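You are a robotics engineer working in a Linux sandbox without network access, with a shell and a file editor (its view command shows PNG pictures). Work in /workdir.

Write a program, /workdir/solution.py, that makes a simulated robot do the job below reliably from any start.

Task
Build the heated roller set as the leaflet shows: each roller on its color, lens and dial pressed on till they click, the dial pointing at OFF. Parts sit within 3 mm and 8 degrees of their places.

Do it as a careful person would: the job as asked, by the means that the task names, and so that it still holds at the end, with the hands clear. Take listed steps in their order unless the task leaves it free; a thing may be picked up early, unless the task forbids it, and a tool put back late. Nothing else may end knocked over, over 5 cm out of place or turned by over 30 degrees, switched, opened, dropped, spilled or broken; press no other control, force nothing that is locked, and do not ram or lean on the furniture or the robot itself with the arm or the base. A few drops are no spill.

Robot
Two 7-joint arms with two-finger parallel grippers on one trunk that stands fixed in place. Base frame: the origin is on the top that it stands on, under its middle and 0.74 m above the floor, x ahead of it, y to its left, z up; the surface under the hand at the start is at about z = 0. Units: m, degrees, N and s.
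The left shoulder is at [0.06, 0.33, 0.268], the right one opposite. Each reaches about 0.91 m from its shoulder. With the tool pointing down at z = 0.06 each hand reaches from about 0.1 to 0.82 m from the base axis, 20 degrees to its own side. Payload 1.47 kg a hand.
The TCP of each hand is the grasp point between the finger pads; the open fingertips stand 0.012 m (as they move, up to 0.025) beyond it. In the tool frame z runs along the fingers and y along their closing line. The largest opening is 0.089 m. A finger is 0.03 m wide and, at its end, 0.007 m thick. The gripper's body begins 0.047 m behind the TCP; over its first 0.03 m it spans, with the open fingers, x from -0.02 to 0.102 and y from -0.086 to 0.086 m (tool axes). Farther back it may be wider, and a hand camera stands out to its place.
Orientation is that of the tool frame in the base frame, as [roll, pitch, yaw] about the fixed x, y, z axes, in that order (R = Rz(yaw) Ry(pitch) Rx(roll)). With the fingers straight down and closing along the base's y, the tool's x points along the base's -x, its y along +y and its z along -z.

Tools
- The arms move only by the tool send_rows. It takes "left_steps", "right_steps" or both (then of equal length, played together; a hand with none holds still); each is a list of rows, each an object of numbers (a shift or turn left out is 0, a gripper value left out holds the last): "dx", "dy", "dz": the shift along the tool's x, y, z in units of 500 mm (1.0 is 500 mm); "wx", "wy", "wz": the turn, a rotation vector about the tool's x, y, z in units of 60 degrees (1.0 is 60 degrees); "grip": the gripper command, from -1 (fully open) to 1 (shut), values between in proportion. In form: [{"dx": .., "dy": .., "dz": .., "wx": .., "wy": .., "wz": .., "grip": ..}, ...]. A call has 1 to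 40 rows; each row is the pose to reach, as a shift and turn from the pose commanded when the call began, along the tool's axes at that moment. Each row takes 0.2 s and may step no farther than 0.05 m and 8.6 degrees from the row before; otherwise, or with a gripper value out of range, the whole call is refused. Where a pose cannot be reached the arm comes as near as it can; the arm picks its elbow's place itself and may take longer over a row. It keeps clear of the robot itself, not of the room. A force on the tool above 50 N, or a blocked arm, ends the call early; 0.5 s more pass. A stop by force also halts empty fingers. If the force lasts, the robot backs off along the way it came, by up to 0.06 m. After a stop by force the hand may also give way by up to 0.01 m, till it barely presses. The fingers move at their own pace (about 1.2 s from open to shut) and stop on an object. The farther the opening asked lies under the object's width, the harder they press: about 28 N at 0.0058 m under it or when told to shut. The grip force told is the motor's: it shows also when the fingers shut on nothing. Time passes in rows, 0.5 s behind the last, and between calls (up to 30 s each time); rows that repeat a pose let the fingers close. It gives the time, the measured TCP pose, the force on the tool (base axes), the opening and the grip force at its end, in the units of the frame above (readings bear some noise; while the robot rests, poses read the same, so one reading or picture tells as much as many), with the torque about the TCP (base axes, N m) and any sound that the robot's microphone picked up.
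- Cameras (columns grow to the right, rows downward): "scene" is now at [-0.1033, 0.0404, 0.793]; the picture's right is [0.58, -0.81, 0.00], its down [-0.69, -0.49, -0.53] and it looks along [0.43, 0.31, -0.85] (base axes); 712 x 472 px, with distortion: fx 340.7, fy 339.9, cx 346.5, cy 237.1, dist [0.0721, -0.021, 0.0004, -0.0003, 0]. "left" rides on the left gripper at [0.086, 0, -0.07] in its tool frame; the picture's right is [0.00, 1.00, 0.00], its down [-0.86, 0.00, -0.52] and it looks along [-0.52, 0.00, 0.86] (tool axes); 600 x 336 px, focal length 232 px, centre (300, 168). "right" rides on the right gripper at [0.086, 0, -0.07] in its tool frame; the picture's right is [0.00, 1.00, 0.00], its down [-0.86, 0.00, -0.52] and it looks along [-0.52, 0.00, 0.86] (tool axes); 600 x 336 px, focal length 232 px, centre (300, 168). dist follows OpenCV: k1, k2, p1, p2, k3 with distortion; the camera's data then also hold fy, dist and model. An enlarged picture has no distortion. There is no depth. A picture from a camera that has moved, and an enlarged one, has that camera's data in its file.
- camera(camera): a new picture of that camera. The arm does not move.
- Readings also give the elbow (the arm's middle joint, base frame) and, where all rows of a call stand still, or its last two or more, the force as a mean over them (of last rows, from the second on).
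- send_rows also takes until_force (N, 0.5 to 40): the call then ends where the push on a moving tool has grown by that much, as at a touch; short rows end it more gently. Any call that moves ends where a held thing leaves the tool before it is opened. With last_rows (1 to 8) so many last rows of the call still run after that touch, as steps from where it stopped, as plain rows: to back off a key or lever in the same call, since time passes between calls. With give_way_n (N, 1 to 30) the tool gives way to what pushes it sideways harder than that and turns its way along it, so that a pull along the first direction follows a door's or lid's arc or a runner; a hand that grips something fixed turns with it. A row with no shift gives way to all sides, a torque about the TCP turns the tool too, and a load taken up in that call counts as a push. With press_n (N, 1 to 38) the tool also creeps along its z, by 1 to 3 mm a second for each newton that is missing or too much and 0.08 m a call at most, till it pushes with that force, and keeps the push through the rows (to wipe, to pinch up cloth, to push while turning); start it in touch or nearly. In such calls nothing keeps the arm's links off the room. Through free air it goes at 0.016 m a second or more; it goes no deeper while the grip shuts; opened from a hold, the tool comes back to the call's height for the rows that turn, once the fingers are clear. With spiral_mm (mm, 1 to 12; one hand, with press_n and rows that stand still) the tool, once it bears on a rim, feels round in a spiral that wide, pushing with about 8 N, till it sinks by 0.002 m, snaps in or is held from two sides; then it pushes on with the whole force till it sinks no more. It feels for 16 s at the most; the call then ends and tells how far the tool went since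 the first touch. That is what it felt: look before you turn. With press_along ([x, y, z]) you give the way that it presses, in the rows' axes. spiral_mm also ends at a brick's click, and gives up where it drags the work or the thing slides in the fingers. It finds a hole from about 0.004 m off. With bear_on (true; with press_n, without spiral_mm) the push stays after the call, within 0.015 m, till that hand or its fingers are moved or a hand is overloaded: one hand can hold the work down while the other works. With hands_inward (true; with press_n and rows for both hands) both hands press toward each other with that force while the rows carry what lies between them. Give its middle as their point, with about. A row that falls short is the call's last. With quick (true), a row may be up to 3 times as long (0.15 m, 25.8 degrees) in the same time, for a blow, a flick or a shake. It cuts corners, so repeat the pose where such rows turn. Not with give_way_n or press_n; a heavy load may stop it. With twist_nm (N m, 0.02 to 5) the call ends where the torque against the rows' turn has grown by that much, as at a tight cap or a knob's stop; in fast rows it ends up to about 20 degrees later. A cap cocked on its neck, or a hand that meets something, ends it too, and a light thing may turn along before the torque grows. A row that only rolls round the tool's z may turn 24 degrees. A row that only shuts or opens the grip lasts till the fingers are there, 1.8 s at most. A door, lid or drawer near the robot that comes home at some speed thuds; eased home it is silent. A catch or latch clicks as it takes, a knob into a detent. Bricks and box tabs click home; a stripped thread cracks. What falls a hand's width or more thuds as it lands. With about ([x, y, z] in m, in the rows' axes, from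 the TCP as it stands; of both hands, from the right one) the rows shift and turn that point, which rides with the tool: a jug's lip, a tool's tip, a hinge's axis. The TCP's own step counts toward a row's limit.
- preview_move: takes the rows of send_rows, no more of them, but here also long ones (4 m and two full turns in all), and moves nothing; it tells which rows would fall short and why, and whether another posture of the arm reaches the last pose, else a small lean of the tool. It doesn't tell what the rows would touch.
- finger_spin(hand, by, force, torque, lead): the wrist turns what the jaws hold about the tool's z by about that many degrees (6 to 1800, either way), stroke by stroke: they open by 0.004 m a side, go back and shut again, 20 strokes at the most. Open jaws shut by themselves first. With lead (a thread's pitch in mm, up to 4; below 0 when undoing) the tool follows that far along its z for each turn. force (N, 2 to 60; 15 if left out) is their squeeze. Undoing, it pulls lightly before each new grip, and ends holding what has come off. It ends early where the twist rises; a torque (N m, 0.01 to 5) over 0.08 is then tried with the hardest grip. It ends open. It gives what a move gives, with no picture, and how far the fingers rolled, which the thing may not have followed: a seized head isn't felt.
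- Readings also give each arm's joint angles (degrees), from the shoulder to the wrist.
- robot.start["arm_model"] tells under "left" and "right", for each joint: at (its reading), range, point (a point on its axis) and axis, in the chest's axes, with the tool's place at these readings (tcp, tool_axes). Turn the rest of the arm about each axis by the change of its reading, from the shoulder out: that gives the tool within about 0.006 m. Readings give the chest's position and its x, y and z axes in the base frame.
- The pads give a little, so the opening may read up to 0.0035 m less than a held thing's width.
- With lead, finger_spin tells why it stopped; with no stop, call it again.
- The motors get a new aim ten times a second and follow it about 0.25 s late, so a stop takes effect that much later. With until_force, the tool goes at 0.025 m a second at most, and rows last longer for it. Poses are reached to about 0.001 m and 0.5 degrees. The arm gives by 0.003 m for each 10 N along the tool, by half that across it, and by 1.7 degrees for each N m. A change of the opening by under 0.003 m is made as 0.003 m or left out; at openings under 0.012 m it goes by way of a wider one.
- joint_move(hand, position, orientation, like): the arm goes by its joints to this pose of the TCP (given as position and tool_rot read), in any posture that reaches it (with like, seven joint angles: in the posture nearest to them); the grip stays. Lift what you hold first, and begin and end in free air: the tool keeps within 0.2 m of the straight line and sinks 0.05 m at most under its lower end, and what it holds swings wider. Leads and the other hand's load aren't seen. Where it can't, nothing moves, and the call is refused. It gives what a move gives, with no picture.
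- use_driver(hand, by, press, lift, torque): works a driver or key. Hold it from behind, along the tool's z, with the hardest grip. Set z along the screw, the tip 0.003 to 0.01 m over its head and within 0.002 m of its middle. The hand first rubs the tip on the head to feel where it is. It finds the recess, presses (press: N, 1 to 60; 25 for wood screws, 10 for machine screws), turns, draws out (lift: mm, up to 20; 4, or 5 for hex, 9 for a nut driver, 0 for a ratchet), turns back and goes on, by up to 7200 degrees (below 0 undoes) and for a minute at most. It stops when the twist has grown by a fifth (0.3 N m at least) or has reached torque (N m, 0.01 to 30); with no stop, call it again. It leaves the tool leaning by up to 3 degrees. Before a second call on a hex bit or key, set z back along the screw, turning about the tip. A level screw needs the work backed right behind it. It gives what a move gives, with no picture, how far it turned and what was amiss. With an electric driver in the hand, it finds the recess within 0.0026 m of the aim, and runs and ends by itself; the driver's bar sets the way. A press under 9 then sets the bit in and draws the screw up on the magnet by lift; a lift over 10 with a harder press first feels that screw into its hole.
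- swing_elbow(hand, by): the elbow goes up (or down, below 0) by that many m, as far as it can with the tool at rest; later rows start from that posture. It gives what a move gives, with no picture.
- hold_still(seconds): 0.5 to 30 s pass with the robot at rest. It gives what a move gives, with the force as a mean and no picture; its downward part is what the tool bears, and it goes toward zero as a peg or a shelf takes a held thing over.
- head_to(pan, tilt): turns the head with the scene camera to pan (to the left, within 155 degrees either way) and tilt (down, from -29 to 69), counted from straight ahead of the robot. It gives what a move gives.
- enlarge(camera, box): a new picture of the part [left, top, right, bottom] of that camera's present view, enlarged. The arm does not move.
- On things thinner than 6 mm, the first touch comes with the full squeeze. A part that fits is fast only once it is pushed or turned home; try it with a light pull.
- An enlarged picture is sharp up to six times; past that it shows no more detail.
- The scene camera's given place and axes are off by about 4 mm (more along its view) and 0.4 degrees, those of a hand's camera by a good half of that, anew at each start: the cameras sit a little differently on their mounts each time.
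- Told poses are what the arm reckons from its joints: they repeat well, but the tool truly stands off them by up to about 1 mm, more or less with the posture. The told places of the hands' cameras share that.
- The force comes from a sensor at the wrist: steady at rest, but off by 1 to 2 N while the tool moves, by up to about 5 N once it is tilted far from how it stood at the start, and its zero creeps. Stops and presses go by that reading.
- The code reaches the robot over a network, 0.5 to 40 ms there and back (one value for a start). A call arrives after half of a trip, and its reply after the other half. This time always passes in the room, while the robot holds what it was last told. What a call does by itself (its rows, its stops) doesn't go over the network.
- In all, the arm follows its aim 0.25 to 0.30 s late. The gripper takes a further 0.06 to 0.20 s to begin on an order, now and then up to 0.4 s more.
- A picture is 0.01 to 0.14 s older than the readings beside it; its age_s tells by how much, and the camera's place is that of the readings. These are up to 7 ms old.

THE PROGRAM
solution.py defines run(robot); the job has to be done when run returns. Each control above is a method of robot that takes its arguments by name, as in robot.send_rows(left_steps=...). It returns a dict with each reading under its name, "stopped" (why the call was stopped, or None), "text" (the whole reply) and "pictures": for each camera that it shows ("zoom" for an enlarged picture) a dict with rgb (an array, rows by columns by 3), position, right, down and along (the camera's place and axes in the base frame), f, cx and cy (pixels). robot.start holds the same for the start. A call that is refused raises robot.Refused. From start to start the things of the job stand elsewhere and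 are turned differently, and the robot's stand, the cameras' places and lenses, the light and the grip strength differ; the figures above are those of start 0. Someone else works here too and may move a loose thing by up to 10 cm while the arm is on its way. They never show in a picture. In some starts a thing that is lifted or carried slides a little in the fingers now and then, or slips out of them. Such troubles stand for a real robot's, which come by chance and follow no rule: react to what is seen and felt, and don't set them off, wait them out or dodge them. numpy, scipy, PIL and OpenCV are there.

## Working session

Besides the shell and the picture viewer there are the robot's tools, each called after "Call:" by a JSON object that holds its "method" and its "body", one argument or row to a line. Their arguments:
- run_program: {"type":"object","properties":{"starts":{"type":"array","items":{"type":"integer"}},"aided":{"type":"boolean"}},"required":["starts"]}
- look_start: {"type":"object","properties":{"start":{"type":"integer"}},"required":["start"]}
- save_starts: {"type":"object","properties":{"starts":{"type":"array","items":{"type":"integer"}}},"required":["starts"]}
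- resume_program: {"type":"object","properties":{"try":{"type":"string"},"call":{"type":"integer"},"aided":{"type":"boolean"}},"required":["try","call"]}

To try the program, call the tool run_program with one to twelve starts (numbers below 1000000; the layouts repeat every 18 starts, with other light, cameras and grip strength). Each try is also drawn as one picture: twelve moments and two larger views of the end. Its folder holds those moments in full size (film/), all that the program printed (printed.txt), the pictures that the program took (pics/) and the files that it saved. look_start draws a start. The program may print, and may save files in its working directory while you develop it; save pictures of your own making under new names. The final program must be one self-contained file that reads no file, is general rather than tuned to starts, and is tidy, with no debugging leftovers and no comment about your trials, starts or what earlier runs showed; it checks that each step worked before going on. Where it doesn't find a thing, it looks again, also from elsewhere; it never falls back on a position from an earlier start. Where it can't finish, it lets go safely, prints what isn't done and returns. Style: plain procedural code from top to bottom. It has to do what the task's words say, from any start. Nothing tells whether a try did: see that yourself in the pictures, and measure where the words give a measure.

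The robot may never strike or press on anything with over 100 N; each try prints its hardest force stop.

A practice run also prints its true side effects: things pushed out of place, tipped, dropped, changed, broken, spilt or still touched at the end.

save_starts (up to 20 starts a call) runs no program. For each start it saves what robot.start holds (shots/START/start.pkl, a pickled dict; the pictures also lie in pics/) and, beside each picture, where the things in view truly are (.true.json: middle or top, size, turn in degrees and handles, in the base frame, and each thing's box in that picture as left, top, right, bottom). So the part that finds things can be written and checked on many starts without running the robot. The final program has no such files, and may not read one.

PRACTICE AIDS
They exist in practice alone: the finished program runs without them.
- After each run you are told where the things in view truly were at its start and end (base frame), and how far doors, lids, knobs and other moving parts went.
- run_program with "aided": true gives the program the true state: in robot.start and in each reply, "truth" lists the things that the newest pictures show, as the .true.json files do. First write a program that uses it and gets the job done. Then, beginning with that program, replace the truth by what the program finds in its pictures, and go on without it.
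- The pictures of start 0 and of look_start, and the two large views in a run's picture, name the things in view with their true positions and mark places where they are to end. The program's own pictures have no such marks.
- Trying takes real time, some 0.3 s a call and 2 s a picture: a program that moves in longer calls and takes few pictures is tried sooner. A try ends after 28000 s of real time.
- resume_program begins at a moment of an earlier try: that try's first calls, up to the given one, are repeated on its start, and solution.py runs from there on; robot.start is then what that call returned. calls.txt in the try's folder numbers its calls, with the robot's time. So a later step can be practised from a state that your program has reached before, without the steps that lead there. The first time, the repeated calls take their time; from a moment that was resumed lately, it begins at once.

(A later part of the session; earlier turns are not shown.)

```bash
cd /workdir && cat src/90_run.py src/50_look.py
```

```text
# ---------------------------------------------------------------------------
# The job
# ---------------------------------------------------------------------------

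def list_parts():
    """The heater, then the parts in the leaflet's order, each with its seat in the heater's frame."""
    steps = [("heater", "heater", None), ("deck", "deck", (0, 25, 48))]
    steps += [(kind, f"{kind} roller", (x, y + 25, 52)) for kind in ROLLERS for x, y, size in POSTS if size == kind]
    steps += [("dial", "dial", (70, -59, 42)), ("lens", "lens", (0, -59, 35)), ("tub", "pin tub", (-75, -59, 32)),
              ("cover", "cover", (0, 25, 42))]
    return [{"kind": kind, "name": name, "seat": pose(mm(place)) if place else None, "T": None, "hand": None,
             "seated": False, "due": False, "fast": False, "misses": 0, "moves": 0} for kind, name, place in steps]


def let_go():
    """Put down whatever is still held, and lift the hands clear."""
    for part in parts:
        for way in (set_down, put_down_here):
            try:
                if part["hand"]:
                    way(part)
            except Trouble as trouble:
                print(trouble)
    withdraw()


def finish():
    """Seat all parts that are not seated yet, and tell how the job stands."""
    try:
        for part in parts[1:]:
            install(part)
    except GiveUp as reason:
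        print("Stopped:", reason)
        let_go()
    missing = [part["name"] for part in parts[1:] if not part["seated"]]
    print("Not done: " + ", ".join(missing) if missing else "The roller set is built.")


def run(robot):
    now.clear()
    room.clear()
    now.update({"robot": robot, "clicked": False, "busy hand": "left", "left way out": UP, "right way out": UP})
    forget_failures()
    parts[:] = list_parts()
    note(robot.start)
    try:
        for hand in HANDS:
            calibrate(hand)
        survey()
    except (Trouble, GiveUp) as reason:
        print("Nothing is done:", reason)
    else:
        finish()
    dump()


# ---------------------------------------------------------------------------
# Looking at the table
# ---------------------------------------------------------------------------

TABLE_AREA = ((0.0, 0.76), (-0.4, 0.7))
OVERVIEWS = [((0.33, 0.36), 90, 0), ((0.2, 0.3), 0, 20), ((0.33, 0.17), 90, 0), ((0.33, -0.03), 90, 0)]
MORE_VIEWS = [((0.45, 0.42), -90, 10), ((0.5, 0.05), 180, 15), ((0.12, 0.1), 0, 25), ((0.1, 0.52), -20, 30),
              ((0.3, -0.22), 90, 10), ((0.62, -0.03), 170, 25), ((0.35, 0.55), -110, 25), ((0.1, -0.15), 20, 25)]


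def zoom(hand, left, top, right, bottom):
    return now["robot"].enlarge(camera=hand, box=[int(left), int(top), int(right), int(bottom)])["pictures"]["zoom"]


def calibrate(hand):
    """Find where the hand's camera really sits, by the fingers that it sees."""
    shots, openings = [], []
    for opening, columns in ((WIDEST, ((75, 235), (365, 525))), (0.031, ((220, 380),))):
        set_opening(hand, opening)
        openings.append(now[hand + "_opening"])
        shots += [zoom(hand, left, 184, right, 296) for left, right in columns]
    mount, support = mount_from_fingers(shots, openings)
    now[hand + " mount"] = mount if support > 0.25 else NOMINAL_MOUNT


def look(hand, subject=None, focus=None, radius=0.03):
    """The view of the hand's camera, and an enlarged one round the focus if one is given."""
    T = tool(hand) @ now[hand + " mount"]
    views = [make_view(now["robot"].camera(camera=hand)["pictures"][hand], T)]
    rgb = views[0]["rgb"]
    if hand + " tint" not in now:
        darkest = rgb.min(2)
        now[hand + " tint"] = np.median(rgb[(darkest > np.percentile(darkest, 70)) & (rgb.max(2) < 250)], 0)
    whites = [now[hand + " tint"] * np.percentile((rgb / now[hand + " tint"]).min(2), 90)]
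    if focus is not None:
        half = np.clip(radius / pixel_size(views[0], focus), 28, 110) * HAND_PICTURE / HAND_PICTURE[1]
        centre = np.clip(project(views[0], focus), half, HAND_PICTURE - half)
        (left, top), (right, bottom) = (centre - half).astype(int), (centre + half).astype(int)
        views.append(make_view(zoom(hand, left, top, right, bottom), T))
        whites.append(whites[0] * views[1]["rgb"].mean() / rgb[top:bottom, left:right].mean())
    for view, white in zip(views, whites):
        view["robot"] = arm_solids("left") + arm_solids("right") + MAST
        paint(view, white)
    return about(views, subject)


def about(views, subject):
    """The views, told what may hide the subject in them."""
    others = [part for part in parts if part["T"] is not None and part is not subject and part["kind"] != "cover"]
    solids = room.get("leaflet", []) + [solid for part in others for solid in solids_of(part)]
    for view in views:
        view["solids"] = view["robot"] + solids
    return views


def viewpoint(point, sides, leans, distances):
    """Bring a free hand's camera to look at the point from one of these sides; gives the hand, or None."""
    side, lean, distance = grid(sides, leans, distances)
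    cameras = flat_pose(*point, side) @ turn("y", lean) @ shift(z=distance) @ turn("y", 188) @ turn("z", -90)
    offers = []
    for hand in HANDS:
        if not held_by(hand):
            price, q = reach(hand, cameras @ inv(NOMINAL_MOUNT), (0, 0, 0), hand_balls(hand), margin=0.02)
            price += 2 * np.abs(lean - leans[0]) + 1000 * np.abs(distance - distances[0]) + 100 * (hand != now["busy hand"])
            offers.append((price.min(), hand, q[np.argmin(price)]))
    for price, hand, q in sorted(offers, key=lambda offer: offer[0]):
        if price < np.inf:
            try:
                go(hand, q)
                return hand
            except Trouble as trouble:
                print(trouble)


def overview(point, side, lean):
    hand = viewpoint((*point, 0), side + np.array([0, 12, -12, 180]), (lean, lean + 12), (0.45, 0.5))
    return look(hand) if hand else []


def near(point, distance):
    return (point[0] - distance, point[0] + distance), (point[1] - distance, point[1] + distance)


def lost_parts():
    return [part for part in parts if part["T"] is None and not part["seated"]]


def unexplained(views, kind):
    """The views without the patches in this kind's colour that belong to known things."""
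    colour, known = MODELS[kind]["marks"][0][0], room["leaflet"] + room["other set"]
    for part in parts:
        if part["T"] is not None and part["kind"] == "deck":
            known += moved(part["T"], [can(ROLLERS[size][0] + 4, (0, 4), x, y) for x, y, size in POSTS if size == kind])
        if part["T"] is not None and MODELS[part["kind"]]["marks"][0][0] == colour:
            known += [solid[:3] + (0.003,) for solid in solids_of(part)]
    return [dict(view, cleared=True, flags=view["flags"] * ~(silhouette(view, known) & shows(view["flags"], colour))) for view in views]


def loose_parts():
    return [part for part in parts[1:] if part["T"] is not None and not part["hand"] and not part["seated"]]


def find_missing(views, area):
    """Give each part whose place is not known a sighting of its kind, resting in its usual way."""
    if parts[0]["T"] is None and "last" in parts[0]:
        find_heater(views)
    for kind in dict.fromkeys(part["kind"] for part in lost_parts() if part is not parts[0] or "last" not in part):
        missing = [part for part in lost_parts() if part["kind"] == kind]
        taken = [solid for part in parts if part["T"] is not None and not part["hand"] for solid in solids_of(part)[:3]]
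        sightings = search(kind, about(views, None), area, len(missing), taken + room["leaflet"] + MAST)
        for part, (score, T) in zip(missing, sightings):
            log("found", kind, score, twist(T)) if "last" in part else 0
            if score > SURE:
                part["T"] = T
        note({})


def find_heater(views):
    """Seek the heater round where it was. Once it is placed, the parts on it are known to hide its posts."""
    heater = parts[0]
    for _, T in search("heater", about(views, None), near(heater["last"][:2, 3], 0.15), 1, room["leaflet"]):
        heater["T"] = T if T[:2, 0] @ heater["last"][:2, 0] > 0 else T @ turn("z", 180)
        note({})
        T, support = fit_resting("heater", heater["T"], about(views, heater), 0.005)
        log("found heater", twist(T), belief("heater", T, support, views))
        heater["T"] = T if belief("heater", T, support, views) > SURE else None
        note({})


def find_fallen(part, views, area, least):
    """Seek a lost part in whatever way it may lie. True if it was found. It may have pushed loose parts aside."""
    fixed = [other for other in parts if other["T"] is not None and (other["seated"] or other is parts[0])]
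    taken = [solid for other in fixed for solid in solids_of(other)] + room["leaflet"] + [block((-2, 2), (-2, 2), (-1, -0.004))]
    for score, T in search(part["kind"], unexplained(about(views, None), part["kind"]), area, 2, taken, True)[:1]:
        log("fallen", part["kind"], score, middle_of(part["kind"], T) * 1000, T[:3, 2])
        part["T"] = T if score > least else None
    return part["T"] is not None


def lay_out_room(views):
    """Set the walls, the leaflets and the other set beside ours as obstacles. True if they were seen."""
    mat = search("mat", about(views, None), ((0.15, 0.45), (0.05, 0.45)), 1)
    leaflet = search("leaflet", views, ((0.33, 0.72), (0.0, 0.58)), 1)
    if not (mat and leaflet and mat[0][0] > 0.5 and leaflet[0][0] > SURE):
        return False
    now["mat"] = T = mat[0][1]
    stand = MODELS["leaflet"]["solids"]
    room["leaflet"] = moved(leaflet[0][1], stand) + moved(T @ shift(0.57, 0.165), stand) + moved(T @ shift(0.63, 0.165), stand)
    room["walls"] = moved(T, [block((-2, -0.362), (-2, 2), (-1, 2)), block((-2, 2), (0.4, 2), (-1, 2))])
    room["other set"] = moved(T, [can(62, (0, 24), 427, 59), can(27, (0, 27), 415, -76), can(14, (0, 25), 495, -96),
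                                  block((0.5, 0.9), (-0.06, 0.14), (0, 0.11)), block((0.66, 0.9), (-0.11, 0), (0, 0.06))])
    return True


def survey():
    """Find the station and all parts from above, keeping high and near the robot until the room is known."""
    room["mast"] = MAST
    room["unknown"] = [block((-2, 2), (0.51, 2), (-1, 2)), block((0.15, 1), (-1, 1), (0, 0.2)), block((0.5, 1), (-1, 1), (0, 0.27))]
    views = [view for spot in OVERVIEWS for view in overview(*spot)]
    for spot in MORE_VIEWS + [None]:
        if "unknown" in room and lay_out_room(views):
            room["uncertain"] = room.pop("unknown")[1:2]
        if "unknown" not in room:
            find_missing(views, TABLE_AREA)
        if not lost_parts():
            return room.pop("uncertain")
        views += overview(*spot) if spot else []
    raise GiveUp("not found: " + ", ".join(part["name"] for part in lost_parts()))


def in_place(part, views):
    """False if the views show that the part is not where it was thought to be."""
    model = MODELS[part["kind"]]
    seen, right = sum(colour_votes(model, part["T"][None], view, view["solids"]) for view in about(views, part))[..., 0]
    if seen[0] < 0.3 * len(model["marks"][0][1]) or right[0] > 0.3 * seen[0]:
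        return True
    T, support = fit_resting(part["kind"], part["T"], views, 0.004)
    return support > 0.5 or belief(part["kind"], T, support, views) > LIKELY


def keep_track(views):
    """Follow the loose things that the views show to have been moved."""
    for part in parts[:1] * (parts[0]["T"] is not None) + loose_parts():
        if not in_place(part, views):
            log("moved", part["name"], part["T"][:3, 3] * 1000)
            lose(part)
            find_missing(views, near(part["last"][:2, 3], 0.13))


def sight(part, views, reach_m, method=fit_resting):
    """Measure a resting part where it was thought to be, or else near there."""
    T, support = method(part["kind"], part["T"], about(views, part), reach_m)
    log("sight", part["name"], twist(inv(part["T"]) @ T), support, belief(part["kind"], T, support, views))
    if belief(part["kind"], T, support, views) > LIKELY:
        part["T"] = T
        note({})
    else:
        lose(part)
        find_missing(views, near(part["last"][:2, 3], 0.13))


def seen_on_seat(part, views):
    """The part's pose if the views show it on its seat, else None."""
    kind, seat = part["kind"], seat_of(part)
    T, support = fit_resting(kind, seat, about(views, part), 0.003)
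    distance, angle = gap(T, nearest_twin(kind, seat, T))
    log("check", part["name"], twist(inv(seat) @ T), support, belief(kind, T, support, views))
    return T if belief(kind, T, support, views) > LIKELY and distance < 0.003 and angle < 6 else None


def has_fallen(part):
    """True if a loose part does not rest on the table in its usual way."""
    T, rest = part["T"], MODELS[part["kind"]]["rests"][0]
    return abs(lean_of(T) - lean_of(rest)) > 12 or T[2, 3] - rest[2, 3] > 0.012


def inspect(part):
    """Look closely at a small part, or from all sides at a fallen one, and at what is round it."""
    point, fallen, views = middle_of(part["kind"], part["T"]), has_fallen(part), []
    heading = np.degrees(np.arctan2(part["T"][1, 2], part["T"][0, 2]))
    sectors = heading + np.add.outer((0, 90, 180, 270), (0, -20, 20)) if fallen else [np.arange(0, 360, 30)]
    for sides in sectors:
        hand = viewpoint(point, sides, (35, 25, 15) if fallen else (5, 20, 35), (0.24, 0.3, 0.38))
        views += look(hand, part, point, MODELS[part["kind"]]["size"] + 0.03) if hand else []
    if not views:
        return
    lose(part)
    if not fallen:
        find_missing(views, near(point, 0.025))
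    elif find_fallen(part, views, near(point, 0.045), SURE):
        for other in loose_parts():
            if other is not part and other["kind"] not in WIDE and norm(other["T"][:2, 3] - point[:2]) < 0.08:
                sight(other, views, 0.006, fit_fallen if has_fallen(other) else fit_resting)
    find_missing(views, near(point, 0.13))
    keep_track(views[-2:-1])
    for kind in ("holder", "peg"):
        found = search(kind, about(views, None), near(point, 0.07), 9)
        room[kind] = [solid for score, T in found if score > SURE for solid in moved(T, MODELS[kind]["solids"])]


def search_seats(views):
    """Look for lost parts on the seats that they were on their way to."""
    for part in lost_parts():
        T = seen_on_seat(part, views) if part["due"] and parts[0]["T"] is not None else None
        if T is not None:
            part.update(T=T, seated=part["fast"] or part["kind"] not in SMALL)


def find_all():
    """Look for lost parts: round where each was last, then over the whole table."""
    spots = [(part["last"][:2, 3], side, lean) for part in lost_parts() for side, lean in ((90, 8), (0, 22), (-110, 22))]
    views = []
    for spot in spots + OVERVIEWS + MORE_VIEWS:
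        if not lost_parts():
            break
        room["uncertain"] = [drum(0.1 + MODELS[part["kind"]]["size"], (0, 0.1), *part["last"][:2, 3]) for part in lost_parts()]
        views = views[-3:] + overview(*spot)
        keep_track(views[-1:])
        search_seats(views)
        find_missing(views, near(spot[0], 0.3))
        for part in lost_parts():
            if len(views) > 1 and part["T"] is None and part is not parts[0] and find_fallen(part, views, near(spot[0], 0.3), LIKELY):
                inspect(part)
    room.pop("uncertain", None)
    if lost_parts():
        raise GiveUp("not found again: " + ", ".join(part["name"] for part in lost_parts()))
```

```bash
cd /workdir && cat src/10_geom.py src/30_move.py
```

```text
# ---------------------------------------------------------------------------
# Poses (4 x 4 matrices; metres and degrees) and solids
# ---------------------------------------------------------------------------

def pose(p=(0, 0, 0), R=np.eye(3)):
    T = np.zeros(np.broadcast_shapes(np.shape(p)[:-1], np.shape(R)[:-2]) + (4, 4))
    T[..., :3, :3], T[..., :3, 3], T[..., 3, 3] = R, p, 1
    return T


def shift(x=0.0, y=0.0, z=0.0):
    return pose(np.stack(np.broadcast_arrays(x, y, z), -1))


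def turn(axis, degrees):
    a = np.radians(degrees)
    T = pose(np.zeros(np.shape(a) + (3,)))
    i, j = {"x": (1, 2), "y": (2, 0), "z": (0, 1)}[axis]
    T[..., i, i] = T[..., j, j] = np.cos(a)
    T[..., j, i], T[..., i, j] = np.sin(a), -np.sin(a)
    return T


def flat_pose(x, y, z, yaw=0.0):
    return shift(x, y, z) @ turn("z", yaw)


def apply(T, points):
    """The points (n x 3) moved by one pose, or by each of several."""
    return np.asarray(points, float) @ np.swapaxes(T[..., :3, :3], -1, -2) + T[..., None, :3, 3]


def unit(v):
    return v / np.maximum(norm(v, axis=-1, keepdims=True), 1e-12)


def axis_pose(p, z):
    """A pose at p whose z axis points along z."""
    z = unit(np.asarray(z, float))
    x = unit(np.cross((0, 1, 0) if abs(z[2]) > 0.7 else (0, 0, 1), z))
    return pose(p, np.column_stack([x, np.cross(z, x), z]))


def yaw_of(T):
    return np.degrees(np.arctan2(T[..., 1, 0], T[..., 0, 0]))


def lean_of(T):
    return np.degrees(np.arccos(np.clip(T[..., 2, 2], -1, 1)))


def wrap(angle, period=360):
    return (angle + period / 2) % period - period / 2


def gap(A, B):
    """Distance and angle between two poses."""
    cosine = (np.sum(A[..., :3, :3] * B[..., :3, :3], (-1, -2)) - 1) / 2
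    return norm(A[..., :3, 3] - B[..., :3, 3], axis=-1), np.degrees(np.arccos(np.clip(cosine, -1, 1)))


# A solid is (pose, half sizes, radius of its upright edges, thickness of a rounded skin).

def block(x, y, z, corner=0.0, skin=0.0):
    return pose(np.mean([x, y, z], 1)), np.ptp([x, y, z], axis=1) / 2, corner, skin


def drum(radius, z, x=0.0, y=0.0):
    return block((x - radius, x + radius), (y - radius, y + radius), z, radius)


def rod(a, b, radius):
    a, b = np.array(a, float), np.array(b, float)
    return axis_pose((a + b) / 2, b - a), np.array([0, 0, norm(b - a) / 2]), 0.0, radius


def moved(T, solids):
    return [(T @ place, half, corner, skin) for place, half, corner, skin in solids]


def packed(solids):
    places, halves, corners, skins = map(np.array, zip(*solids))
    return inv(places), halves, corners, skins


def distances(points, pack, which=slice(None)):
    """Signed distance of the points to each of the packed solids (solids x points)."""
    inverse, half, corner, skin = (field[which] for field in pack)
    d = np.abs(apply(inverse, points)) - half[:, None]
    x, y, z = d[..., 0] + corner[:, None], d[..., 1] + corner[:, None], d[..., 2]
    flat = np.sqrt(np.maximum(x, 0) ** 2 + np.maximum(y, 0) ** 2) + np.minimum(np.maximum(x, y), 0) - corner[:, None]
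    outside = np.sqrt(np.maximum(flat, 0) ** 2 + np.maximum(z, 0) ** 2)
    return outside + np.minimum(np.maximum(flat, z), 0) - skin[:, None]


def probes(solids):
    """Balls (x, y, z, radius) that fill the solids."""
    balls = []
    for place, half, corner, skin in solids:
        spacing = max(0.008, skin, half.max() / 2 * (skin == 0))
        axes = [np.linspace(-h, h, int(np.ceil(2 * h / spacing - 1e-6)) + 1) for h in half]
        p = np.stack(np.meshgrid(*axes), -1).reshape(-1, 3)
        core = np.clip(p[:, :2], corner - half[:2], half[:2] - corner)
        p[:, :2] = core + unit(p[:, :2] - core) * np.minimum(norm(p[:, :2] - core, axis=1, keepdims=True), corner)
        balls.append(np.column_stack([apply(place, p), np.full(len(p), skin)]))
    return np.vstack(balls)


def clearance(frames, balls, pack, enough=0.04):
    """For each frame, how far the balls that ride on it stay from the packed solids (at most `enough`)."""
    middle = (balls[:, :3].min(0) + balls[:, :3].max(0)) / 2
    reach = np.max(norm(balls[:, :3] - middle, axis=1) + balls[:, 3])
    which, frame = np.nonzero(distances(apply(frames, [middle])[:, 0], pack) < reach + enough)
    least = np.full(len(frames), float(enough))
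    for k in range(0, len(frame), 2000):
        some = slice(k, k + 2000)
        near = distances(apply(frames[frame[some]], balls[:, :3]), pack, which[some]) - balls[:, 3]
        np.minimum.at(least, frame[some], near.min(1))
    return least


# ---------------------------------------------------------------------------
# Moving
# ---------------------------------------------------------------------------

TRAVEL_FLOOR = block((-2, 2), (-2, 2), (-1, 0.055))
PARKED = {"left": np.array([-20, -32, 0, 108, 0, 100, 0.0]), "right": np.array([-15, -40, 0, 125, 0, 90, 0.0])}
PLAY = 0.010          # how much wider than a part the fingers open
dice = np.random.default_rng(0)


def note(reply):
    """Keep the readings of a reply, and let held and seated parts follow what carries them."""
    now.update({key: value for key, value in reply.items() if key.startswith(HANDS)})
    for part in parts:
        if part["hand"]:
            part["T"] = tool(part["hand"]) @ part["in_hand"]
        elif part["seated"]:
            part["T"] = None if parts[0]["T"] is None else seat_of(part)
    for sound in re.findall("snap|click|pop", str(reply.get("heard"))):
        now["clicked"] = sound != "pop"
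    return reply


def call(name, **arguments):
    try:
        return note(getattr(now["robot"], name)(**arguments))
    except now["robot"].Refused as reason:
        raise Refusal(f"{name} was refused: {reason}") from reason


def tool(hand):
    return pose(now[hand + "_position"], Rotation.from_euler("xyz", now[hand + "_tool_rot"], degrees=True).as_matrix())


def joints(hand):
    return np.array(now[hand + "_joint angles"], float)


def held_by(hand):
    return next((part for part in parts if part["hand"] == hand), None)


def seat_of(part):
    return parts[0]["T"] @ part["seat"]


def lose(part):
    part.update(hand=None, last=part["T"], T=None)
    note({})


def solids_of(part):
    return moved(part["T"], MODELS[part["kind"]]["solids"])


def things(without=()):
    """The solids of the room and of all parts whose place is known."""
    known = [part for part in parts if part["T"] is not None and not any(part is other for other in without)]
    return [solid for group in list(room.values()) + list(map(solids_of, known)) for solid in group]


def open_hand(width):
    """Balls that fill a hand whose fingers stand ready for a part of this width."""
    return probes(PALM + finger_solids(width + PLAY))


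def hand_balls(hand):
    part = held_by(hand)
    load = moved(part["in_hand"], MODELS[part["kind"]]["solids"]) if part else []
    return probes(PALM + finger_solids(now[hand + "_opening"]) + load)


def effort(a, b):
    """A measure of how long the way between two postures takes."""
    step = np.abs(a - b)
    return step.max(-1) + 0.2 * step[..., :6].sum(-1)


def strain(q):
    """A price for postures that leave the arm little room to make corrections."""
    near_end = np.maximum(25 - np.minimum(q - JOINT_LOW, JOINT_HIGH - q), 0).sum(-1)
    lined_up = np.maximum((16, 55, 30) - np.abs(q[..., [1, 3, 5]]), 0).sum(-1)
    return 4 * near_end + 3 * lined_up + 0.4 * np.abs(q[..., [2, 4]]).sum(-1)


def reach(hand, tools, back, balls, part=None, cargo=(), margin=0.001, other=None):
    """The price of reaching each tool pose straight from `back` (a shift) away, inf where there is no way, and the
    best posture to hover in. The hand may touch the part, and the links must keep off the cargo. The other arm
    counts as parked unless its solids are given."""
    back = np.broadcast_to(back, (len(tools), 3))
    other_arm = other or arm_solids(OTHER[hand], PARKED[OTHER[hand]])
    solids = things([part]) + other_arm
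    pack, other_pack = packed(solids), packed(other_arm)
    price, best = np.full(len(tools), np.inf), np.full((len(tools), 7), np.nan)
    left = np.nonzero(apply(tools, balls[:, :3])[..., 2].min(1) > 0.0005)[0]
    hand_room, arm_gap = np.ones((2, len(tools)))
    for share in (0, 0.1, 0.25, 0.5, 0.75, 1):
        on_way = pose(share * back[left]) @ tools[left]
        free = clearance(on_way, balls, pack)
        arm_gap[left] = np.minimum(arm_gap[left], clearance(on_way, balls, other_pack))
        hand_room[left] = np.minimum(hand_room[left], free if share else 1)
        left = left[free > margin]
    low, high = postures(hand, tools[left]), postures(hand, pose(back[left]) @ tools[left])
    k, j = np.nonzero(np.abs(low - high).max(-1) < 50)
    low, high, k = low[k, j], high[k, j], left[k]
    cost = 0.4 * effort(high, joints(hand)) + strain(low) + strain(high) / 2 + 30000 * np.maximum(0.008 - hand_room[k], 0)
    cost += 20000 * np.maximum(0.028 - arm_gap[k], 0) * (other is None)
    for shunned in now[hand + " dead ends"]:
        cost += 600 * (np.abs(high - shunned)[:, :6].max(1) < 25)
    pack = packed(solids + list(cargo) + [TRAVEL_FLOOR])
    for some in np.array_split(np.argsort(cost), len(k) // 150 + 1):
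        some = some[cost[some] < price[k[some]]]
        if len(some):
            arm_room = np.minimum(*[arm_clearance(hand, q[some], pack, balls) for q in (low, high)])
            total = np.where(arm_room > 0.008, cost[some] + 8000 * np.maximum(0.03 - arm_room, 0), np.inf)
            for i, value in zip(some, total):
                if value < price[k[i]]:
                    price[k[i]], best[k[i]] = value, high[i]
    return price, best


def dead_end(hand, goal, words):
    """The trouble to raise for a posture that was not reached; later plans shun that posture."""
    now[hand + " dead ends"].append(goal)
    return Trouble(f"the {hand} arm {words}")


def route(hand, goal, refused):
    """Postures that lead, by straight moves of the joints, from the present one to the goal."""
    pack, balls = packed(things([held_by(hand)]) + arm_solids(OTHER[hand]) + [TRAVEL_FLOOR]), hand_balls(hand)
    ends = np.array([joints(hand), goal])

    def room_at(q):
        return np.minimum(arm_clearance(hand, q, pack, balls), clearance(link_frames(hand, q)[7], balls, pack))

    def free(q):
        away = np.maximum(np.abs(q[:, None] - ends).max(-1) - 15, 0)
        return room_at(q) >= np.minimum((room_at_ends - 0.003 + 0.0003 * away).min(1), margin)

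    def passable(a, b):
        if any(np.abs(np.array([a, b]) - move).max() < 3 for move in refused):
            return False
        share = np.linspace(0, 1, int(np.radians(np.abs(b - a)) @ JOINT_LEVER / 0.03) + 3)[:, None]
        q = a + share * (b - a)
        p = link_frames(hand, q)[7][:, :3, 3]
        direct = norm(p - p[0] - share * (p[-1] - p[0]), axis=1).max() < 0.18 and p[:, 2].min() > min(p[0, 2], p[-1, 2]) - 0.04
        locked = a[1] * b[1] < 0 and abs(abs(q[np.argmin(np.abs(q[:, 1])), 2]) - 90) < 28
        regular = not locked and wrist_lean(q).min() > min(17, wrist_lean(a) - 1)
        return direct and regular and free(q[::4]).all() and free(q).all()

    room_at_ends = room_at(ends)
    if room_at_ends[1] < -0.002:
        raise dead_end(hand, goal, "has no room where it was to go")
    for count, margin in ((0, 0.02), (200, 0.02), (400, 0.014), (900, 0.009)):
        nodes = ends[0] + (ends[1] - ends[0]) * dice.uniform(-0.3, 1.3, (count, 1)).clip(0, 1)
        nodes += dice.normal(size=(count, 7)) * dice.choice((12, 25, 50), (count, 1))
        nodes = nodes[well_defined(nodes)]
        nodes = np.vstack([ends, nodes[free(nodes)] if len(nodes) else nodes])
        cost, tried = effort(nodes[:, None], nodes) + 50, set()
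        for _ in range(count + 1):
            total, before = dijkstra(cost, indices=0, return_predecessors=True)
            if np.isinf(total[1]):
                break
            path = [1]
            while path[0]:
                path.insert(0, before[path[0]])
            for a, b in pairwise(path):
                if (a, b) not in tried and not passable(nodes[a], nodes[b]):
                    cost[a, b] = cost[b, a] = 0
                    break
                tried.add((a, b))
            else:
                return nodes[path[1:]]
    raise dead_end(hand, goal, "found no free way")


def travel(hand, goal):
    """Take the arm through free air to this posture."""
    refused, now[hand + " way out"] = [], UP
    for _ in range(10):
        for q in route(hand, goal, refused):
            T, move = link_frames(hand, q)[7][0], np.array([joints(hand), q])
            angles = Rotation.from_matrix(T[:3, :3]).as_euler("xyz", degrees=True)
            try:
                reply = call("joint_move", hand=hand, position=T[:3, 3].tolist(), orientation=angles.tolist(), like=q.tolist())
            except Refusal:
                refused.append(move)
                break
            check_hold(hand, reply)
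            if reply["stopped"]:
                raise Trouble(f"the {hand} arm was stopped on its way: {reply['stopped']}")
            if np.abs(joints(hand) - q).max() > 12:
                break
        else:
            return check_hold(hand, call("hold_still", seconds=0.5))
    raise dead_end(hand, goal, "did not follow its way")


def park(hand):
    if np.abs(joints(hand) - PARKED[hand])[:6].max() > 12:
        travel(hand, PARKED[hand])


def go(hand, goal):
    """Travel to a posture, with the other arm out of the way."""
    park(OTHER[hand])
    travel(hand, goal)


def check_hold(hand, reply):
    """Notice it when the held part has left the fingers."""
    part = held_by(hand)
    if part and reply["stopped"]:
        call("hold_still", seconds=1.0)
    if part and now[hand + "_opening"] < max(part["width"] - 0.007, 0.0012):
        lose(part)
        raise Trouble(f"the {part['name']} is no longer between the fingers")
    return reply


def rows_between(start, goal, step=0.04):
    change = inv(start) @ goal
    move, spin = change[:3, 3], Rotation.from_matrix(change[:3, :3]).as_rotvec(degrees=True)
    count = int(min(40, max(1, np.ceil(norm(move) / step), np.ceil(norm(spin) / 6))))
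    whole = np.concatenate([move / 0.5, spin / 60])
    return [dict(zip(("dx", "dy", "dz", "wx", "wy", "wz"), (whole * k / count).tolist())) for k in range(1, count + 1)]


def slide(hand, goal, step=0.02, **options):
    """Move the tool in a straight line."""
    return check_hold(hand, call("send_rows", **{hand + "_steps": rows_between(tool(hand), goal, step)}, **options))


def set_opening(hand, opening):
    return call("send_rows", **{hand + "_steps": [{"grip": float(np.clip(1 - 2 * opening / WIDEST, -1, 1))}]})
```

```bash
cd /workdir && cat src/40_see.py src/45_find.py
```

```text
# ---------------------------------------------------------------------------
# Pictures, and fitting models to them
# ---------------------------------------------------------------------------

NOMINAL_MOUNT = shift(0.086, 0, -0.07) @ turn("y", -31.16) @ turn("z", 90)
HAND_PICTURE = np.array([600, 336])
HAND_FOCUS = 232.3


def make_view(shot, T):
    """A picture with its camera's pose and its colour gradients."""
    rgb = cv2.GaussianBlur(shot["rgb"].astype(np.float32), (0, 0), 0.8)
    gx, gy = cv2.Sobel(rgb, -1, 1, 0) / 8, cv2.Sobel(rgb, -1, 0, 1) / 8
    tensor = np.dstack([(gx * gx).sum(2), (gx * gy).sum(2), (gy * gy).sum(2)])
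    grain = np.sqrt(np.percentile(tensor[::4, ::4, 0] + tensor[::4, ::4, 2], 40))
    return {"rgb": rgb, "tensor": tensor, "faint": 0.8 + 1.5 * grain, "T": T, "f": shot["f"],
            "centre": np.array([shot["cx"], shot["cy"]]) - 0.5, "solids": [], "maps": {}}


def project(view, points):
    """The pixel of each point; points behind the camera land far outside the picture."""
    c = (points - view["T"][:3, 3]) @ view["T"][:3, :3]
    uv = c[..., :2] / np.maximum(c[..., 2:], 0.01) * view["f"] + view["centre"]
    return np.where(c[..., 2:] > 0.01, uv, -1e4)


def at_height(view, uv, z):
    """Where the rays through these pixels meet the level plane at z."""
    xy = (np.asarray(uv, float) - view["centre"]) / view["f"]
    rays = np.concatenate([xy, np.ones_like(xy[..., :1])], -1) @ view["T"][:3, :3].T
    return view["T"][:3, 3] + rays * (z - view["T"][2, 3]) / np.minimum(rays[..., 2:], -1e-6)


def in_picture(view, uv, border=3):
    height, width = view["rgb"].shape[:2]
    return (uv[..., 0] > border) & (uv[..., 0] < width - 1 - border) & (uv[..., 1] > border) & (uv[..., 1] < height - 1 - border)


def pixel_size(view, points):
    return np.maximum((points - view["T"][:3, 3]) @ view["T"][:3, 2], 0.01) / view["f"]


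def sample(image, uv):
    """The image's values at these pixels; zero outside it."""
    count = uv.size // 2
    grid = np.resize(uv.astype(np.float32), (count // 2048 + 1, 2048, 2))
    values = cv2.remap(image, grid, None, cv2.INTER_LINEAR)
    return values.reshape((-1,) + image.shape[2:])[:count].reshape(uv.shape[:-1] + image.shape[2:])


def hidden(view, points, solids, margin):
    """Which of the points lie behind one of the solids, or within the margin of doing so."""
    if not len(points) or not solids:
        return np.zeros(len(points), bool)
    eye, pack, middle = view["T"][:3, 3], packed(solids), points.mean(0)
    spread = norm(points - middle, axis=1).max()
    near = distances(np.linspace(middle, eye, 30), pack).min(1) < spread + 0.015
    length = norm(eye - points, axis=1)
    steps = np.concatenate([[0, 0.001, 0.002, 0.004, 0.007], np.arange(0.011, length.max(), 0.008)])
    way = points + np.minimum(steps[:, None] / length, 1 - 0.04 / length)[..., None] * (eye - points)
    depth = distances(way.reshape(-1, 3), pack, near).reshape(-1, len(steps), len(points))
    return np.any(depth.min(1) < np.minimum(depth[:, 0], margin) - 0.0004, 0)


def outline(model, T, view, spacing=6):
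    """Points and directions, in the model's frame, along those of its edges that the view shows."""
    points, directions = [np.zeros((0, 3))], [np.zeros((0, 3))]
    for piece in model["pieces"]:
        uv = project(view, apply(T, piece))
        if uv.min() > -1e4:
            order = cv2.convexHull(uv.astype(np.float32), returnPoints=False)[:, 0]
            order = np.append(order, order[0])
            way = np.append(0, np.cumsum(norm(np.diff(uv[order], axis=0), axis=1)))
            at = (np.arange(int(way[-1] / spacing) + 3) + 0.5) / (int(way[-1] / spacing) + 3) * way[-1]
            k = np.clip(np.searchsorted(way, at) - 1, 0, len(order) - 2)
            side = piece[order[k + 1]] - piece[order[k]]
            points.append(piece[order[k]] + side * ((at - way[k]) / np.maximum(way[k + 1] - way[k], 1e-9))[:, None])
            directions.append(unit(side))
    points, directions = np.vstack(points), np.vstack(directions)
    keep = np.nonzero(in_picture(view, project(view, apply(T, points))))[0]
    keep = keep[::len(keep) // 700 + 1]
    keep = keep[~hidden(view, apply(T, points[keep]), moved(T, model["solids"]), 0)]
    keep = keep[~hidden(view, apply(T, points[keep]), view["solids"], 0.002)]
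    return points[keep], directions[keep]


def edge_normals(view, T, points, directions):
    uv = project(view, apply(T, points))
    along = unit(project(view, apply(T, points + 0.001 * directions)) - uv)
    return uv, along[..., ::-1] * (1, -1)


def edge_score(view, poses, points, directions, slack):
    """For each pose, the sum over the points of how well an edge runs their way within `slack` metres."""
    blur = int(np.clip(round(0.6 * slack / np.median(pixel_size(view, poses[:, :3, 3]))), 1, 12))
    if blur not in view["maps"]:
        xx, xy, yy = np.moveaxis(view["tensor"], 2, 0)
        field = np.dstack([xx - yy, 2 * xy]) / (xx + yy + (2 * view["faint"]) ** 2)[..., None]
        view["maps"][blur] = cv2.GaussianBlur(field, (0, 0), blur) * max(1, 0.6 * blur)
    uv, n = edge_normals(view, poses, points, directions)
    field = sample(view["maps"][blur], uv)
    return np.clip(field[..., 0] * (n[..., 0] ** 2 - n[..., 1] ** 2) + field[..., 1] * 2 * n[..., 0] * n[..., 1], -0.3, 1).sum(-1)


def nearest_edges(view, uv, normals, reach_px):
    """How far along its normal each point's likeliest edge lies (pixels), and how much it is to be trusted."""
    steps = np.arange(-np.ceil(reach_px.max()) - 1, np.ceil(reach_px.max()) + 1.1, 0.5)
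    xx, xy, yy = np.moveaxis(sample(view["tensor"], uv[:, None] + steps[:, None] * normals[:, None]), 2, 0)
    nx, ny = normals[:, :1], normals[:, 1:]
    across = xx * nx * nx + 2 * xy * nx * ny + yy * ny * ny
    strength = np.sqrt(np.maximum(across - 3 * (xx + yy - across), 0))
    before, here, after = strength[:, :-2], strength[:, 1:-1], strength[:, 2:]
    peak = (here >= before) & (here > after) & (here > view["faint"])
    merit = peak * np.sqrt(here) * np.exp(-2 * (steps[1:-1] / reach_px[:, None]) ** 2)
    rows, k = np.arange(len(uv)), merit.argmax(1)
    a, b, c = before[rows, k], here[rows, k], after[rows, k]
    offset = steps[1:-1][k] + 0.25 * (a - c) / np.minimum(a - 2 * b + c, -1e-6)
    return offset, peak[rows, k] * b / (b + 4 * view["faint"])


def refine(model, T, views, frame, spread, reach_m=0.002):
    """Pull the model's edges onto those in the views. `spread` tells how far T may be off along and about
    the axes of `frame` (metres, degrees). Gives the pose and the share of the model's edges that were found."""
    spread = np.concatenate([spread[:3], np.radians(spread[3:])])
    total, change = np.zeros(6), np.eye(4)
    for count, share in enumerate((1, 1, 0.6, 0.6, 0.35, 0.35, 0.2, 0.2)):
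        if count in (0, 4):
            outlines = [outline(model, T, view) for view in views]
        pivot = change @ frame
        system, push, found, expected = np.diag(spread ** -2.0), -total / spread ** 2, 0, 0
        for view, (points, directions) in zip(views, outlines):
            if len(points):
                uv, normals = edge_normals(view, T, points, directions)
                world = apply(T, points)
                size = pixel_size(view, world)
                reach_px = np.clip(share * reach_m / size, 2.5, 25)
                offset, trust = nearest_edges(view, uv, normals, reach_px)
                slope = np.stack([np.sum((project(view, world + 1e-5 * axis) - uv) * normals, 1) / 1e-5
                                  for axis in pivot[:3, :3].T], 1)
                jacobian = np.hstack([slope, np.cross(apply(inv(pivot), world), slope)])
                weight = trust / (1 + (3 * offset / reach_px) ** 2) ** 2 * 60 / (len(points) + 60)
                system += jacobian.T @ (weight[:, None] * jacobian)
                push += jacobian.T @ (weight * offset)
                found += np.sum((trust > 0) & (np.abs(offset) < 0.8 + 0.00012 / size))
                expected += len(points)
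        step = np.linalg.solve(system, push)
        total += step
        move = pivot @ pose(step[:3], Rotation.from_rotvec(step[3:]).as_matrix()) @ inv(pivot)
        T, change = move @ T, move @ change
    return T, found / (expected + 10)


def grid(*axes):
    return [axis.ravel() for axis in np.meshgrid(*axes, indexing="ij")]


def around(limit, step):
    return np.arange(-round(limit / step), round(limit / step) + 1) * step


def finger_model(openings):
    """The edges of the fingers that a hand's camera sees against the room."""
    pieces = []
    for opening, side in zip(*grid(openings, (1, -1))):
        tip, half = fingertip(opening), opening / 2 + 0.00009
        lines = [((-0.011, half, tip), (0.011, half, tip)), ((-0.01458, half, tip - 0.005), (-0.01458, half, tip - 0.034)),
                 ((0.01611, half + 0.00687, tip - 0.004), (0.01611, half + 0.00687, tip - 0.011)),
                 ((0.0155, half + 0.003, tip - 0.00055), (0.0155, half + 0.0055, tip - 0.00055))]
        pieces += [np.array(line) * (1, side, 1) for line in lines]
    return {"pieces": pieces, "solids": []}


def mount_from_fingers(shots, openings):
    """Where the camera really sits on its hand, from pictures of the fingers."""
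    model, views = finger_model(openings), [make_view(shot, NOMINAL_MOUNT) for shot in shots]
    for view in views:
        darkest = cv2.erode(view["rgb"].mean(2), np.ones((9, 9)))
        view["tensor"] *= (darkest < 2 * np.percentile(darkest, 10) + 15)[..., None]
        view["faint"] *= 3
    poses = shift(*grid(*[around(0.007, 0.0007)] * 3))
    score = sum(edge_score(view, poses, *outline(model, np.eye(4), view, 12), 0.0007) for view in views)
    fits = [refine(model, poses[k], views, poses[k] @ NOMINAL_MOUNT, (0.003,) * 3 + (0.2,) * 3, 0.001)
            for k in np.argsort(-score)[:4]]
    T, support = max(fits, key=lambda fit: fit[1])
    return inv(T) @ NOMINAL_MOUNT, support


# ---------------------------------------------------------------------------
# Finding things by their colours and edges
# ---------------------------------------------------------------------------

SURE = 0.6            # the least belief in a new sighting
LIKELY = 0.4          # and in one of a thing that is expected there
BALL = unit(np.array(grid(*[(-1, 0, 1)] * 3)).T)


def silhouette(view, solids):
    """Which pixels the solids cover."""
    covered = np.zeros(view["rgb"].shape[:2], np.uint8)
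    for solid in solids:
        balls = probes([solid])
        balls = balls[norm(balls[:, :3] - view["T"][:3, 3], axis=1) > balls[:, 3] + 0.015]
        uv = project(view, balls[:, None, :3] + (balls[:, 3, None, None] + 0.001) * BALL).reshape(-1, 2)
        if len(uv) and np.any(uv[:, 0] > -1e4):
            cv2.fillConvexPoly(covered, cv2.convexHull(uv[uv[:, 0] > -1e4].astype(np.int32)), 1)
    return covered > 0


def paint(view, white):
    """Note for each pixel which colours it shows, as bits; zero where the robot is in the way."""
    hsv = cv2.cvtColor((view["rgb"] / white).astype(np.float32), cv2.COLOR_RGB2HSV)
    flags = np.full(hsv.shape[:2], 1 << len(COLOURS), np.uint16)
    for bit, ranges in enumerate(COLOURS.values()):
        for hue, depth, light in ranges:
            match = ((hsv[..., 0] - hue[0]) % 360 <= hue[1] - hue[0]) & (hsv[..., 1] >= depth[0]) & (hsv[..., 1] <= depth[1])
            flags[match & (hsv[..., 2] >= light[0]) & (hsv[..., 2] <= light[1])] |= 1 << bit
    view["flags"] = flags * ~silhouette(view, view["robot"])


def shows(flags, colour):
    return (flags >> list(COLOURS).index(colour)) & 1 > 0


def marks_in(model, view):
    """The halos count only in a view that has been cleared of other things of the same colour."""
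    return model["marks"] + (model.get("halos", []) if "cleared" in view else [])


def colour_votes(model, poses, view, behind=None):
    """For each pose and mark: how many of the mark's points the view shows, and how many of them in its colour."""
    seen, right = [], []
    for colour, points, normals in marks_in(model, view):
        world = apply(poses, points)
        uv = project(view, world)
        facing = np.sum(np.atleast_2d(normals) @ np.swapaxes(poses[:, :3, :3], 1, 2) * unit(view["T"][:3, 3] - world), -1)
        faces = np.abs(facing) < 0.3 if colour.startswith("round") else (facing > 0.25) | ~np.any(normals)
        shown = in_picture(view, uv, 0) & faces
        if behind:
            shown[shown] = ~hidden(view, world[shown], behind, 0.001)
        u, v = np.moveaxis(np.where(shown[..., None], uv + 0.5, 0).astype(int), -1, 0)
        flags = view["flags"][v, u] * shown
        match = shows(flags, colour.split()[-1]) != (" " in colour)
        seen.append(np.sum(flags > 0, 1))
        right.append(np.sum((flags > 0) & match, 1))
    return np.array([seen, right], float)


def colour_score(model, poses, views, exact=False):
    """How well the colours agree with each pose, from 0 to 1; a mark that no view shows counts as undecided."""
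    seen, right = sum(colour_votes(model, poses, view, exact and view["solids"]) for view in views)
    weight = np.minimum(seen / np.array([[min(len(points), 4)] for _, points, _ in marks_in(model, views[0])]), 1)
    share = (right + 0.1) / (seen + 0.6)
    return np.exp((np.sum(weight * np.log(0.1 + 0.9 * share), 0) - 0.3) / (weight.sum(0) + 0.01) + 0.3 / len(seen))


def pointer_offset(T, views):
    """How far the dial's pointer, the brightest line on its top, is turned from where this pose has it."""
    angles = np.arange(-180, 180, 3)
    lines, contrast = apply(T @ turn("z", angles), spots((0,), (4.5, 6.5, 8.5, 10.5), 17)), np.zeros(len(angles))
    for view in views:
        if T[:3, 2] @ unit(view["T"][:3, 3] - lines[0, 0]) > 0.2:
            light = sample(view["rgb"], project(view, lines)).min((1, 2)) + 10
            contrast += (light / np.median(light) - 1) / pixel_size(view, lines[0, 0])
    peak = contrast > max(contrast.max() / 2, 0.35 / min(pixel_size(view, lines[0, 0]) for view in views))
    best = angles[np.argmax(contrast)]
    offsets = wrap(angles[peak] - best)
    return wrap(best + offsets.mean()) if len(offsets) and np.abs(offsets).max() < 25 else 0


def fit(kind, T, views, frame, span, spread, spread_axes=None):
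    """The best pose near T. It is sought within `span` (x and y in metres, degrees) in the x-y plane of `frame`, then
    refined within `spread`, in the same axes or others. Gives the pose and the share of the thing's edges found."""
    model, span, first = MODELS[kind], np.array(span), T
    spread_axes = frame if spread_axes is None else spread_axes
    while True:
        x, y, angle = grid(*[around(limit, limit / 4) if limit else [0] for limit in span])
        moves = frame @ flat_pose(x, y, 0, angle)
        poses = moves @ inv(frame) @ T
        outlines = [outline(model, T, view, 10) for view in views]
        edges = sum(edge_score(view, poses, *lines, span[:2].max() / 4) for view, lines in zip(views, outlines) if len(lines[0]))
        best = np.argmax(edges / (sum(len(points) for points, _ in outlines) + 1) + 0.3 * colour_score(model, poses, views))
        T, frame, span = poses[best], moves[best], span / 3
        if span[:2].max() < 0.002 and np.radians(span[2]) * model["size"] < 0.003:
            break
    T, support = refine(model, T, views, T @ inv(first) @ spread_axes, spread)
    spin = pointer_offset(T, views) if kind == "dial" else 0
    if abs(spin) > 5:
        return refine(model, T @ turn("z", spin), views, T @ inv(first) @ spread_axes, spread)
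    return T, support


def fit_resting(kind, T, views, reach_m):
    """Fit a thing that stands or lies within about `reach_m` of T."""
    model = MODELS[kind]
    upright = abs(T[2, 2]) > 0.7
    angle = 0 if upright and not model["period"] else min(np.degrees(reach_m / model["size"]) * 1.5, 45)
    spread = (0.003, 0.003, 0.004, 3, 3, 3) if kind == "deck" else (0.003, 0.003, 0.0006, 0.25, 0.25, 5)
    return fit(kind, T, views, pose(middle_of(kind, T)), (reach_m, reach_m, angle), spread)


def fit_fallen(kind, T, views, reach_m):
    """Fit a thing that may lie or lean in any way within about `reach_m` of T; this takes views from several sides."""
    for share in (1, 0.4):
        for plane in (turn("x", 90), turn("y", 90), np.eye(4)):
            span = share * np.array([reach_m, reach_m, 22])
            T, support = fit(kind, T, views, T @ pose(MODELS[kind]["middle"]) @ plane, span, (0.003,) * 3 + (5,) * 3)
    return right_way_round(kind, T, views), support


def right_way_round(kind, T, views):
    """A roller has the same outline end for end, but only its cap has a dot."""
    if kind not in ROLLERS:
        return T
    ends = {"marks": MODELS[kind]["marks"][2:]}
    seen, right = sum(colour_votes(ends, T[None], view, view["solids"]) for view in views).sum((1, 2))
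    return T @ flipped(62) if seen - right > right + 2 else T


def belief(kind, T, support, views):
    """How well colours and edges together bear out this pose, from 0 to 1."""
    return colour_score(MODELS[kind], T[None], views, True)[0] * min(1, support / 0.45)


def middle_of(kind, T):
    return apply(T, [MODELS[kind]["middle"]])[..., 0, :]


def fallen_rests(kind):
    """The ways a fallen part may lie or lean, up to the top of the heater's rollers."""
    model = MODELS[kind]
    tilts = turn("y", np.arange(0, 181, 30))
    if kind in WIDE:
        tilts = np.concatenate([turn("y", (0, -15, 15, -30, 30)), turn("x", (-15, 15, -30, 30))])
    tilts = tilts @ pose(-model["middle"])
    tilts = pose(-UP * apply(tilts, np.vstack(model["pieces"]))[..., 2:].min(1)) @ tilts
    return (shift(z=np.arange(0, 0.115, np.clip(model["size"] / 4, 0.006, 0.014)))[:, None] @ tilts).reshape(-1, 4, 4)


def free_of(kind, poses, taken, depth):
    """Which poses leave the thing less than `depth` inside the taken solids."""
    if not taken or not MODELS[kind]["solids"]:
        return np.ones(len(poses), bool)
    return clearance(poses, probes(MODELS[kind]["solids"]), packed(taken), 0) > -depth


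def guesses(kind, views, area, taken, fallen):
    """Poses in the area (x range, y range) whose colours agree with the views, best first."""
    model = MODELS[kind]
    step = np.clip(model["size"] / (6 if fallen else 8), 0.0025, 0.01)
    xs, ys = np.arange(*area[0], step), np.arange(*area[1], step)
    places = shift(*grid(xs, ys, [0]))
    colour, points, _ = model["marks"][0]
    poses = []
    for rest in fallen_rests(kind) if fallen else model["rests"][:1]:
        key = apply(rest, points).mean(0)
        lead = {"marks": [(colour, key[None] * UP, np.zeros(3))]}
        hits = sum(colour_votes(lead, places, view)[1, 0] for view in views).reshape(len(xs), len(ys))
        cells = 2 * int((norm(key[:2]) + model["size"] / 4 * (not fallen)) / step) + 1
        near = places[cv2.dilate(hits, np.ones((cells, cells))).ravel() > fallen * max(1, len(views) / 2 - 1)]
        if taken and len(near):
            near = near[clearance(near, np.array([[0, 0, key[2] if fallen else 0.003, 0]]), packed(taken), 0.002) > 0.001]
        period = 360 if abs(rest[2, 2]) < 0.99 else model["period"]
        yaws = np.linspace(0, period, int(np.radians(period) * model["size"] / step / 2) + 1, endpoint=False)
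        yaws = yaws if model["yaws"] is None else model["yaws"]
        poses.append((near[:, None] @ turn("z", yaws) @ rest).reshape(-1, 4, 4))
    poses = np.concatenate(poses)
    score = np.concatenate([colour_score(model, some, views) for some in np.array_split(poses, len(poses) // 10000 + 1)])
    order = np.argsort(4 * middle_of(kind, poses)[:, 2] - score)[:20000]
    poses = poses[order[score[order] > 0.3]]
    return poses[free_of(kind, poses, taken, 0.004 + step)], step


def search(kind, views, area, count, taken=(), fallen=False):
    """Up to `count` sightings (score, pose) of this kind, best first. `taken` are solids where it cannot be."""
    model = MODELS[kind]
    poses, step = guesses(kind, views, area, taken, fallen)
    fits = []
    while len(poses) and len(fits) < 3 * count + (3 if any(score > SURE for score, _ in fits) else 9):
        T, support = (fit_fallen if fallen else fit_resting)(kind, poses[0], views, 1.5 * step)
        fits.append((belief(kind, T, support, views) * free_of(kind, T[None], taken, 0.005)[0], T))
        apart = norm(middle_of(kind, poses) - middle_of(kind, poses[0]), axis=1)
        axis = 0 if kind == "heater" else 2
        turned = poses[:, :3, axis] @ poses[0, :3, axis] < (0.8 if fallen else 0.3)
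        poses = poses[(apart > 0.5 * model["size"]) | turned]
    sightings = []
    for score, T in sorted(fits, key=lambda found: -found[0]):
        if all(norm(middle_of(kind, T) - middle_of(kind, other)) > 0.6 * model["size"] for _, other in sightings):
            sightings.append((score, T))
    return sightings[:count]
```

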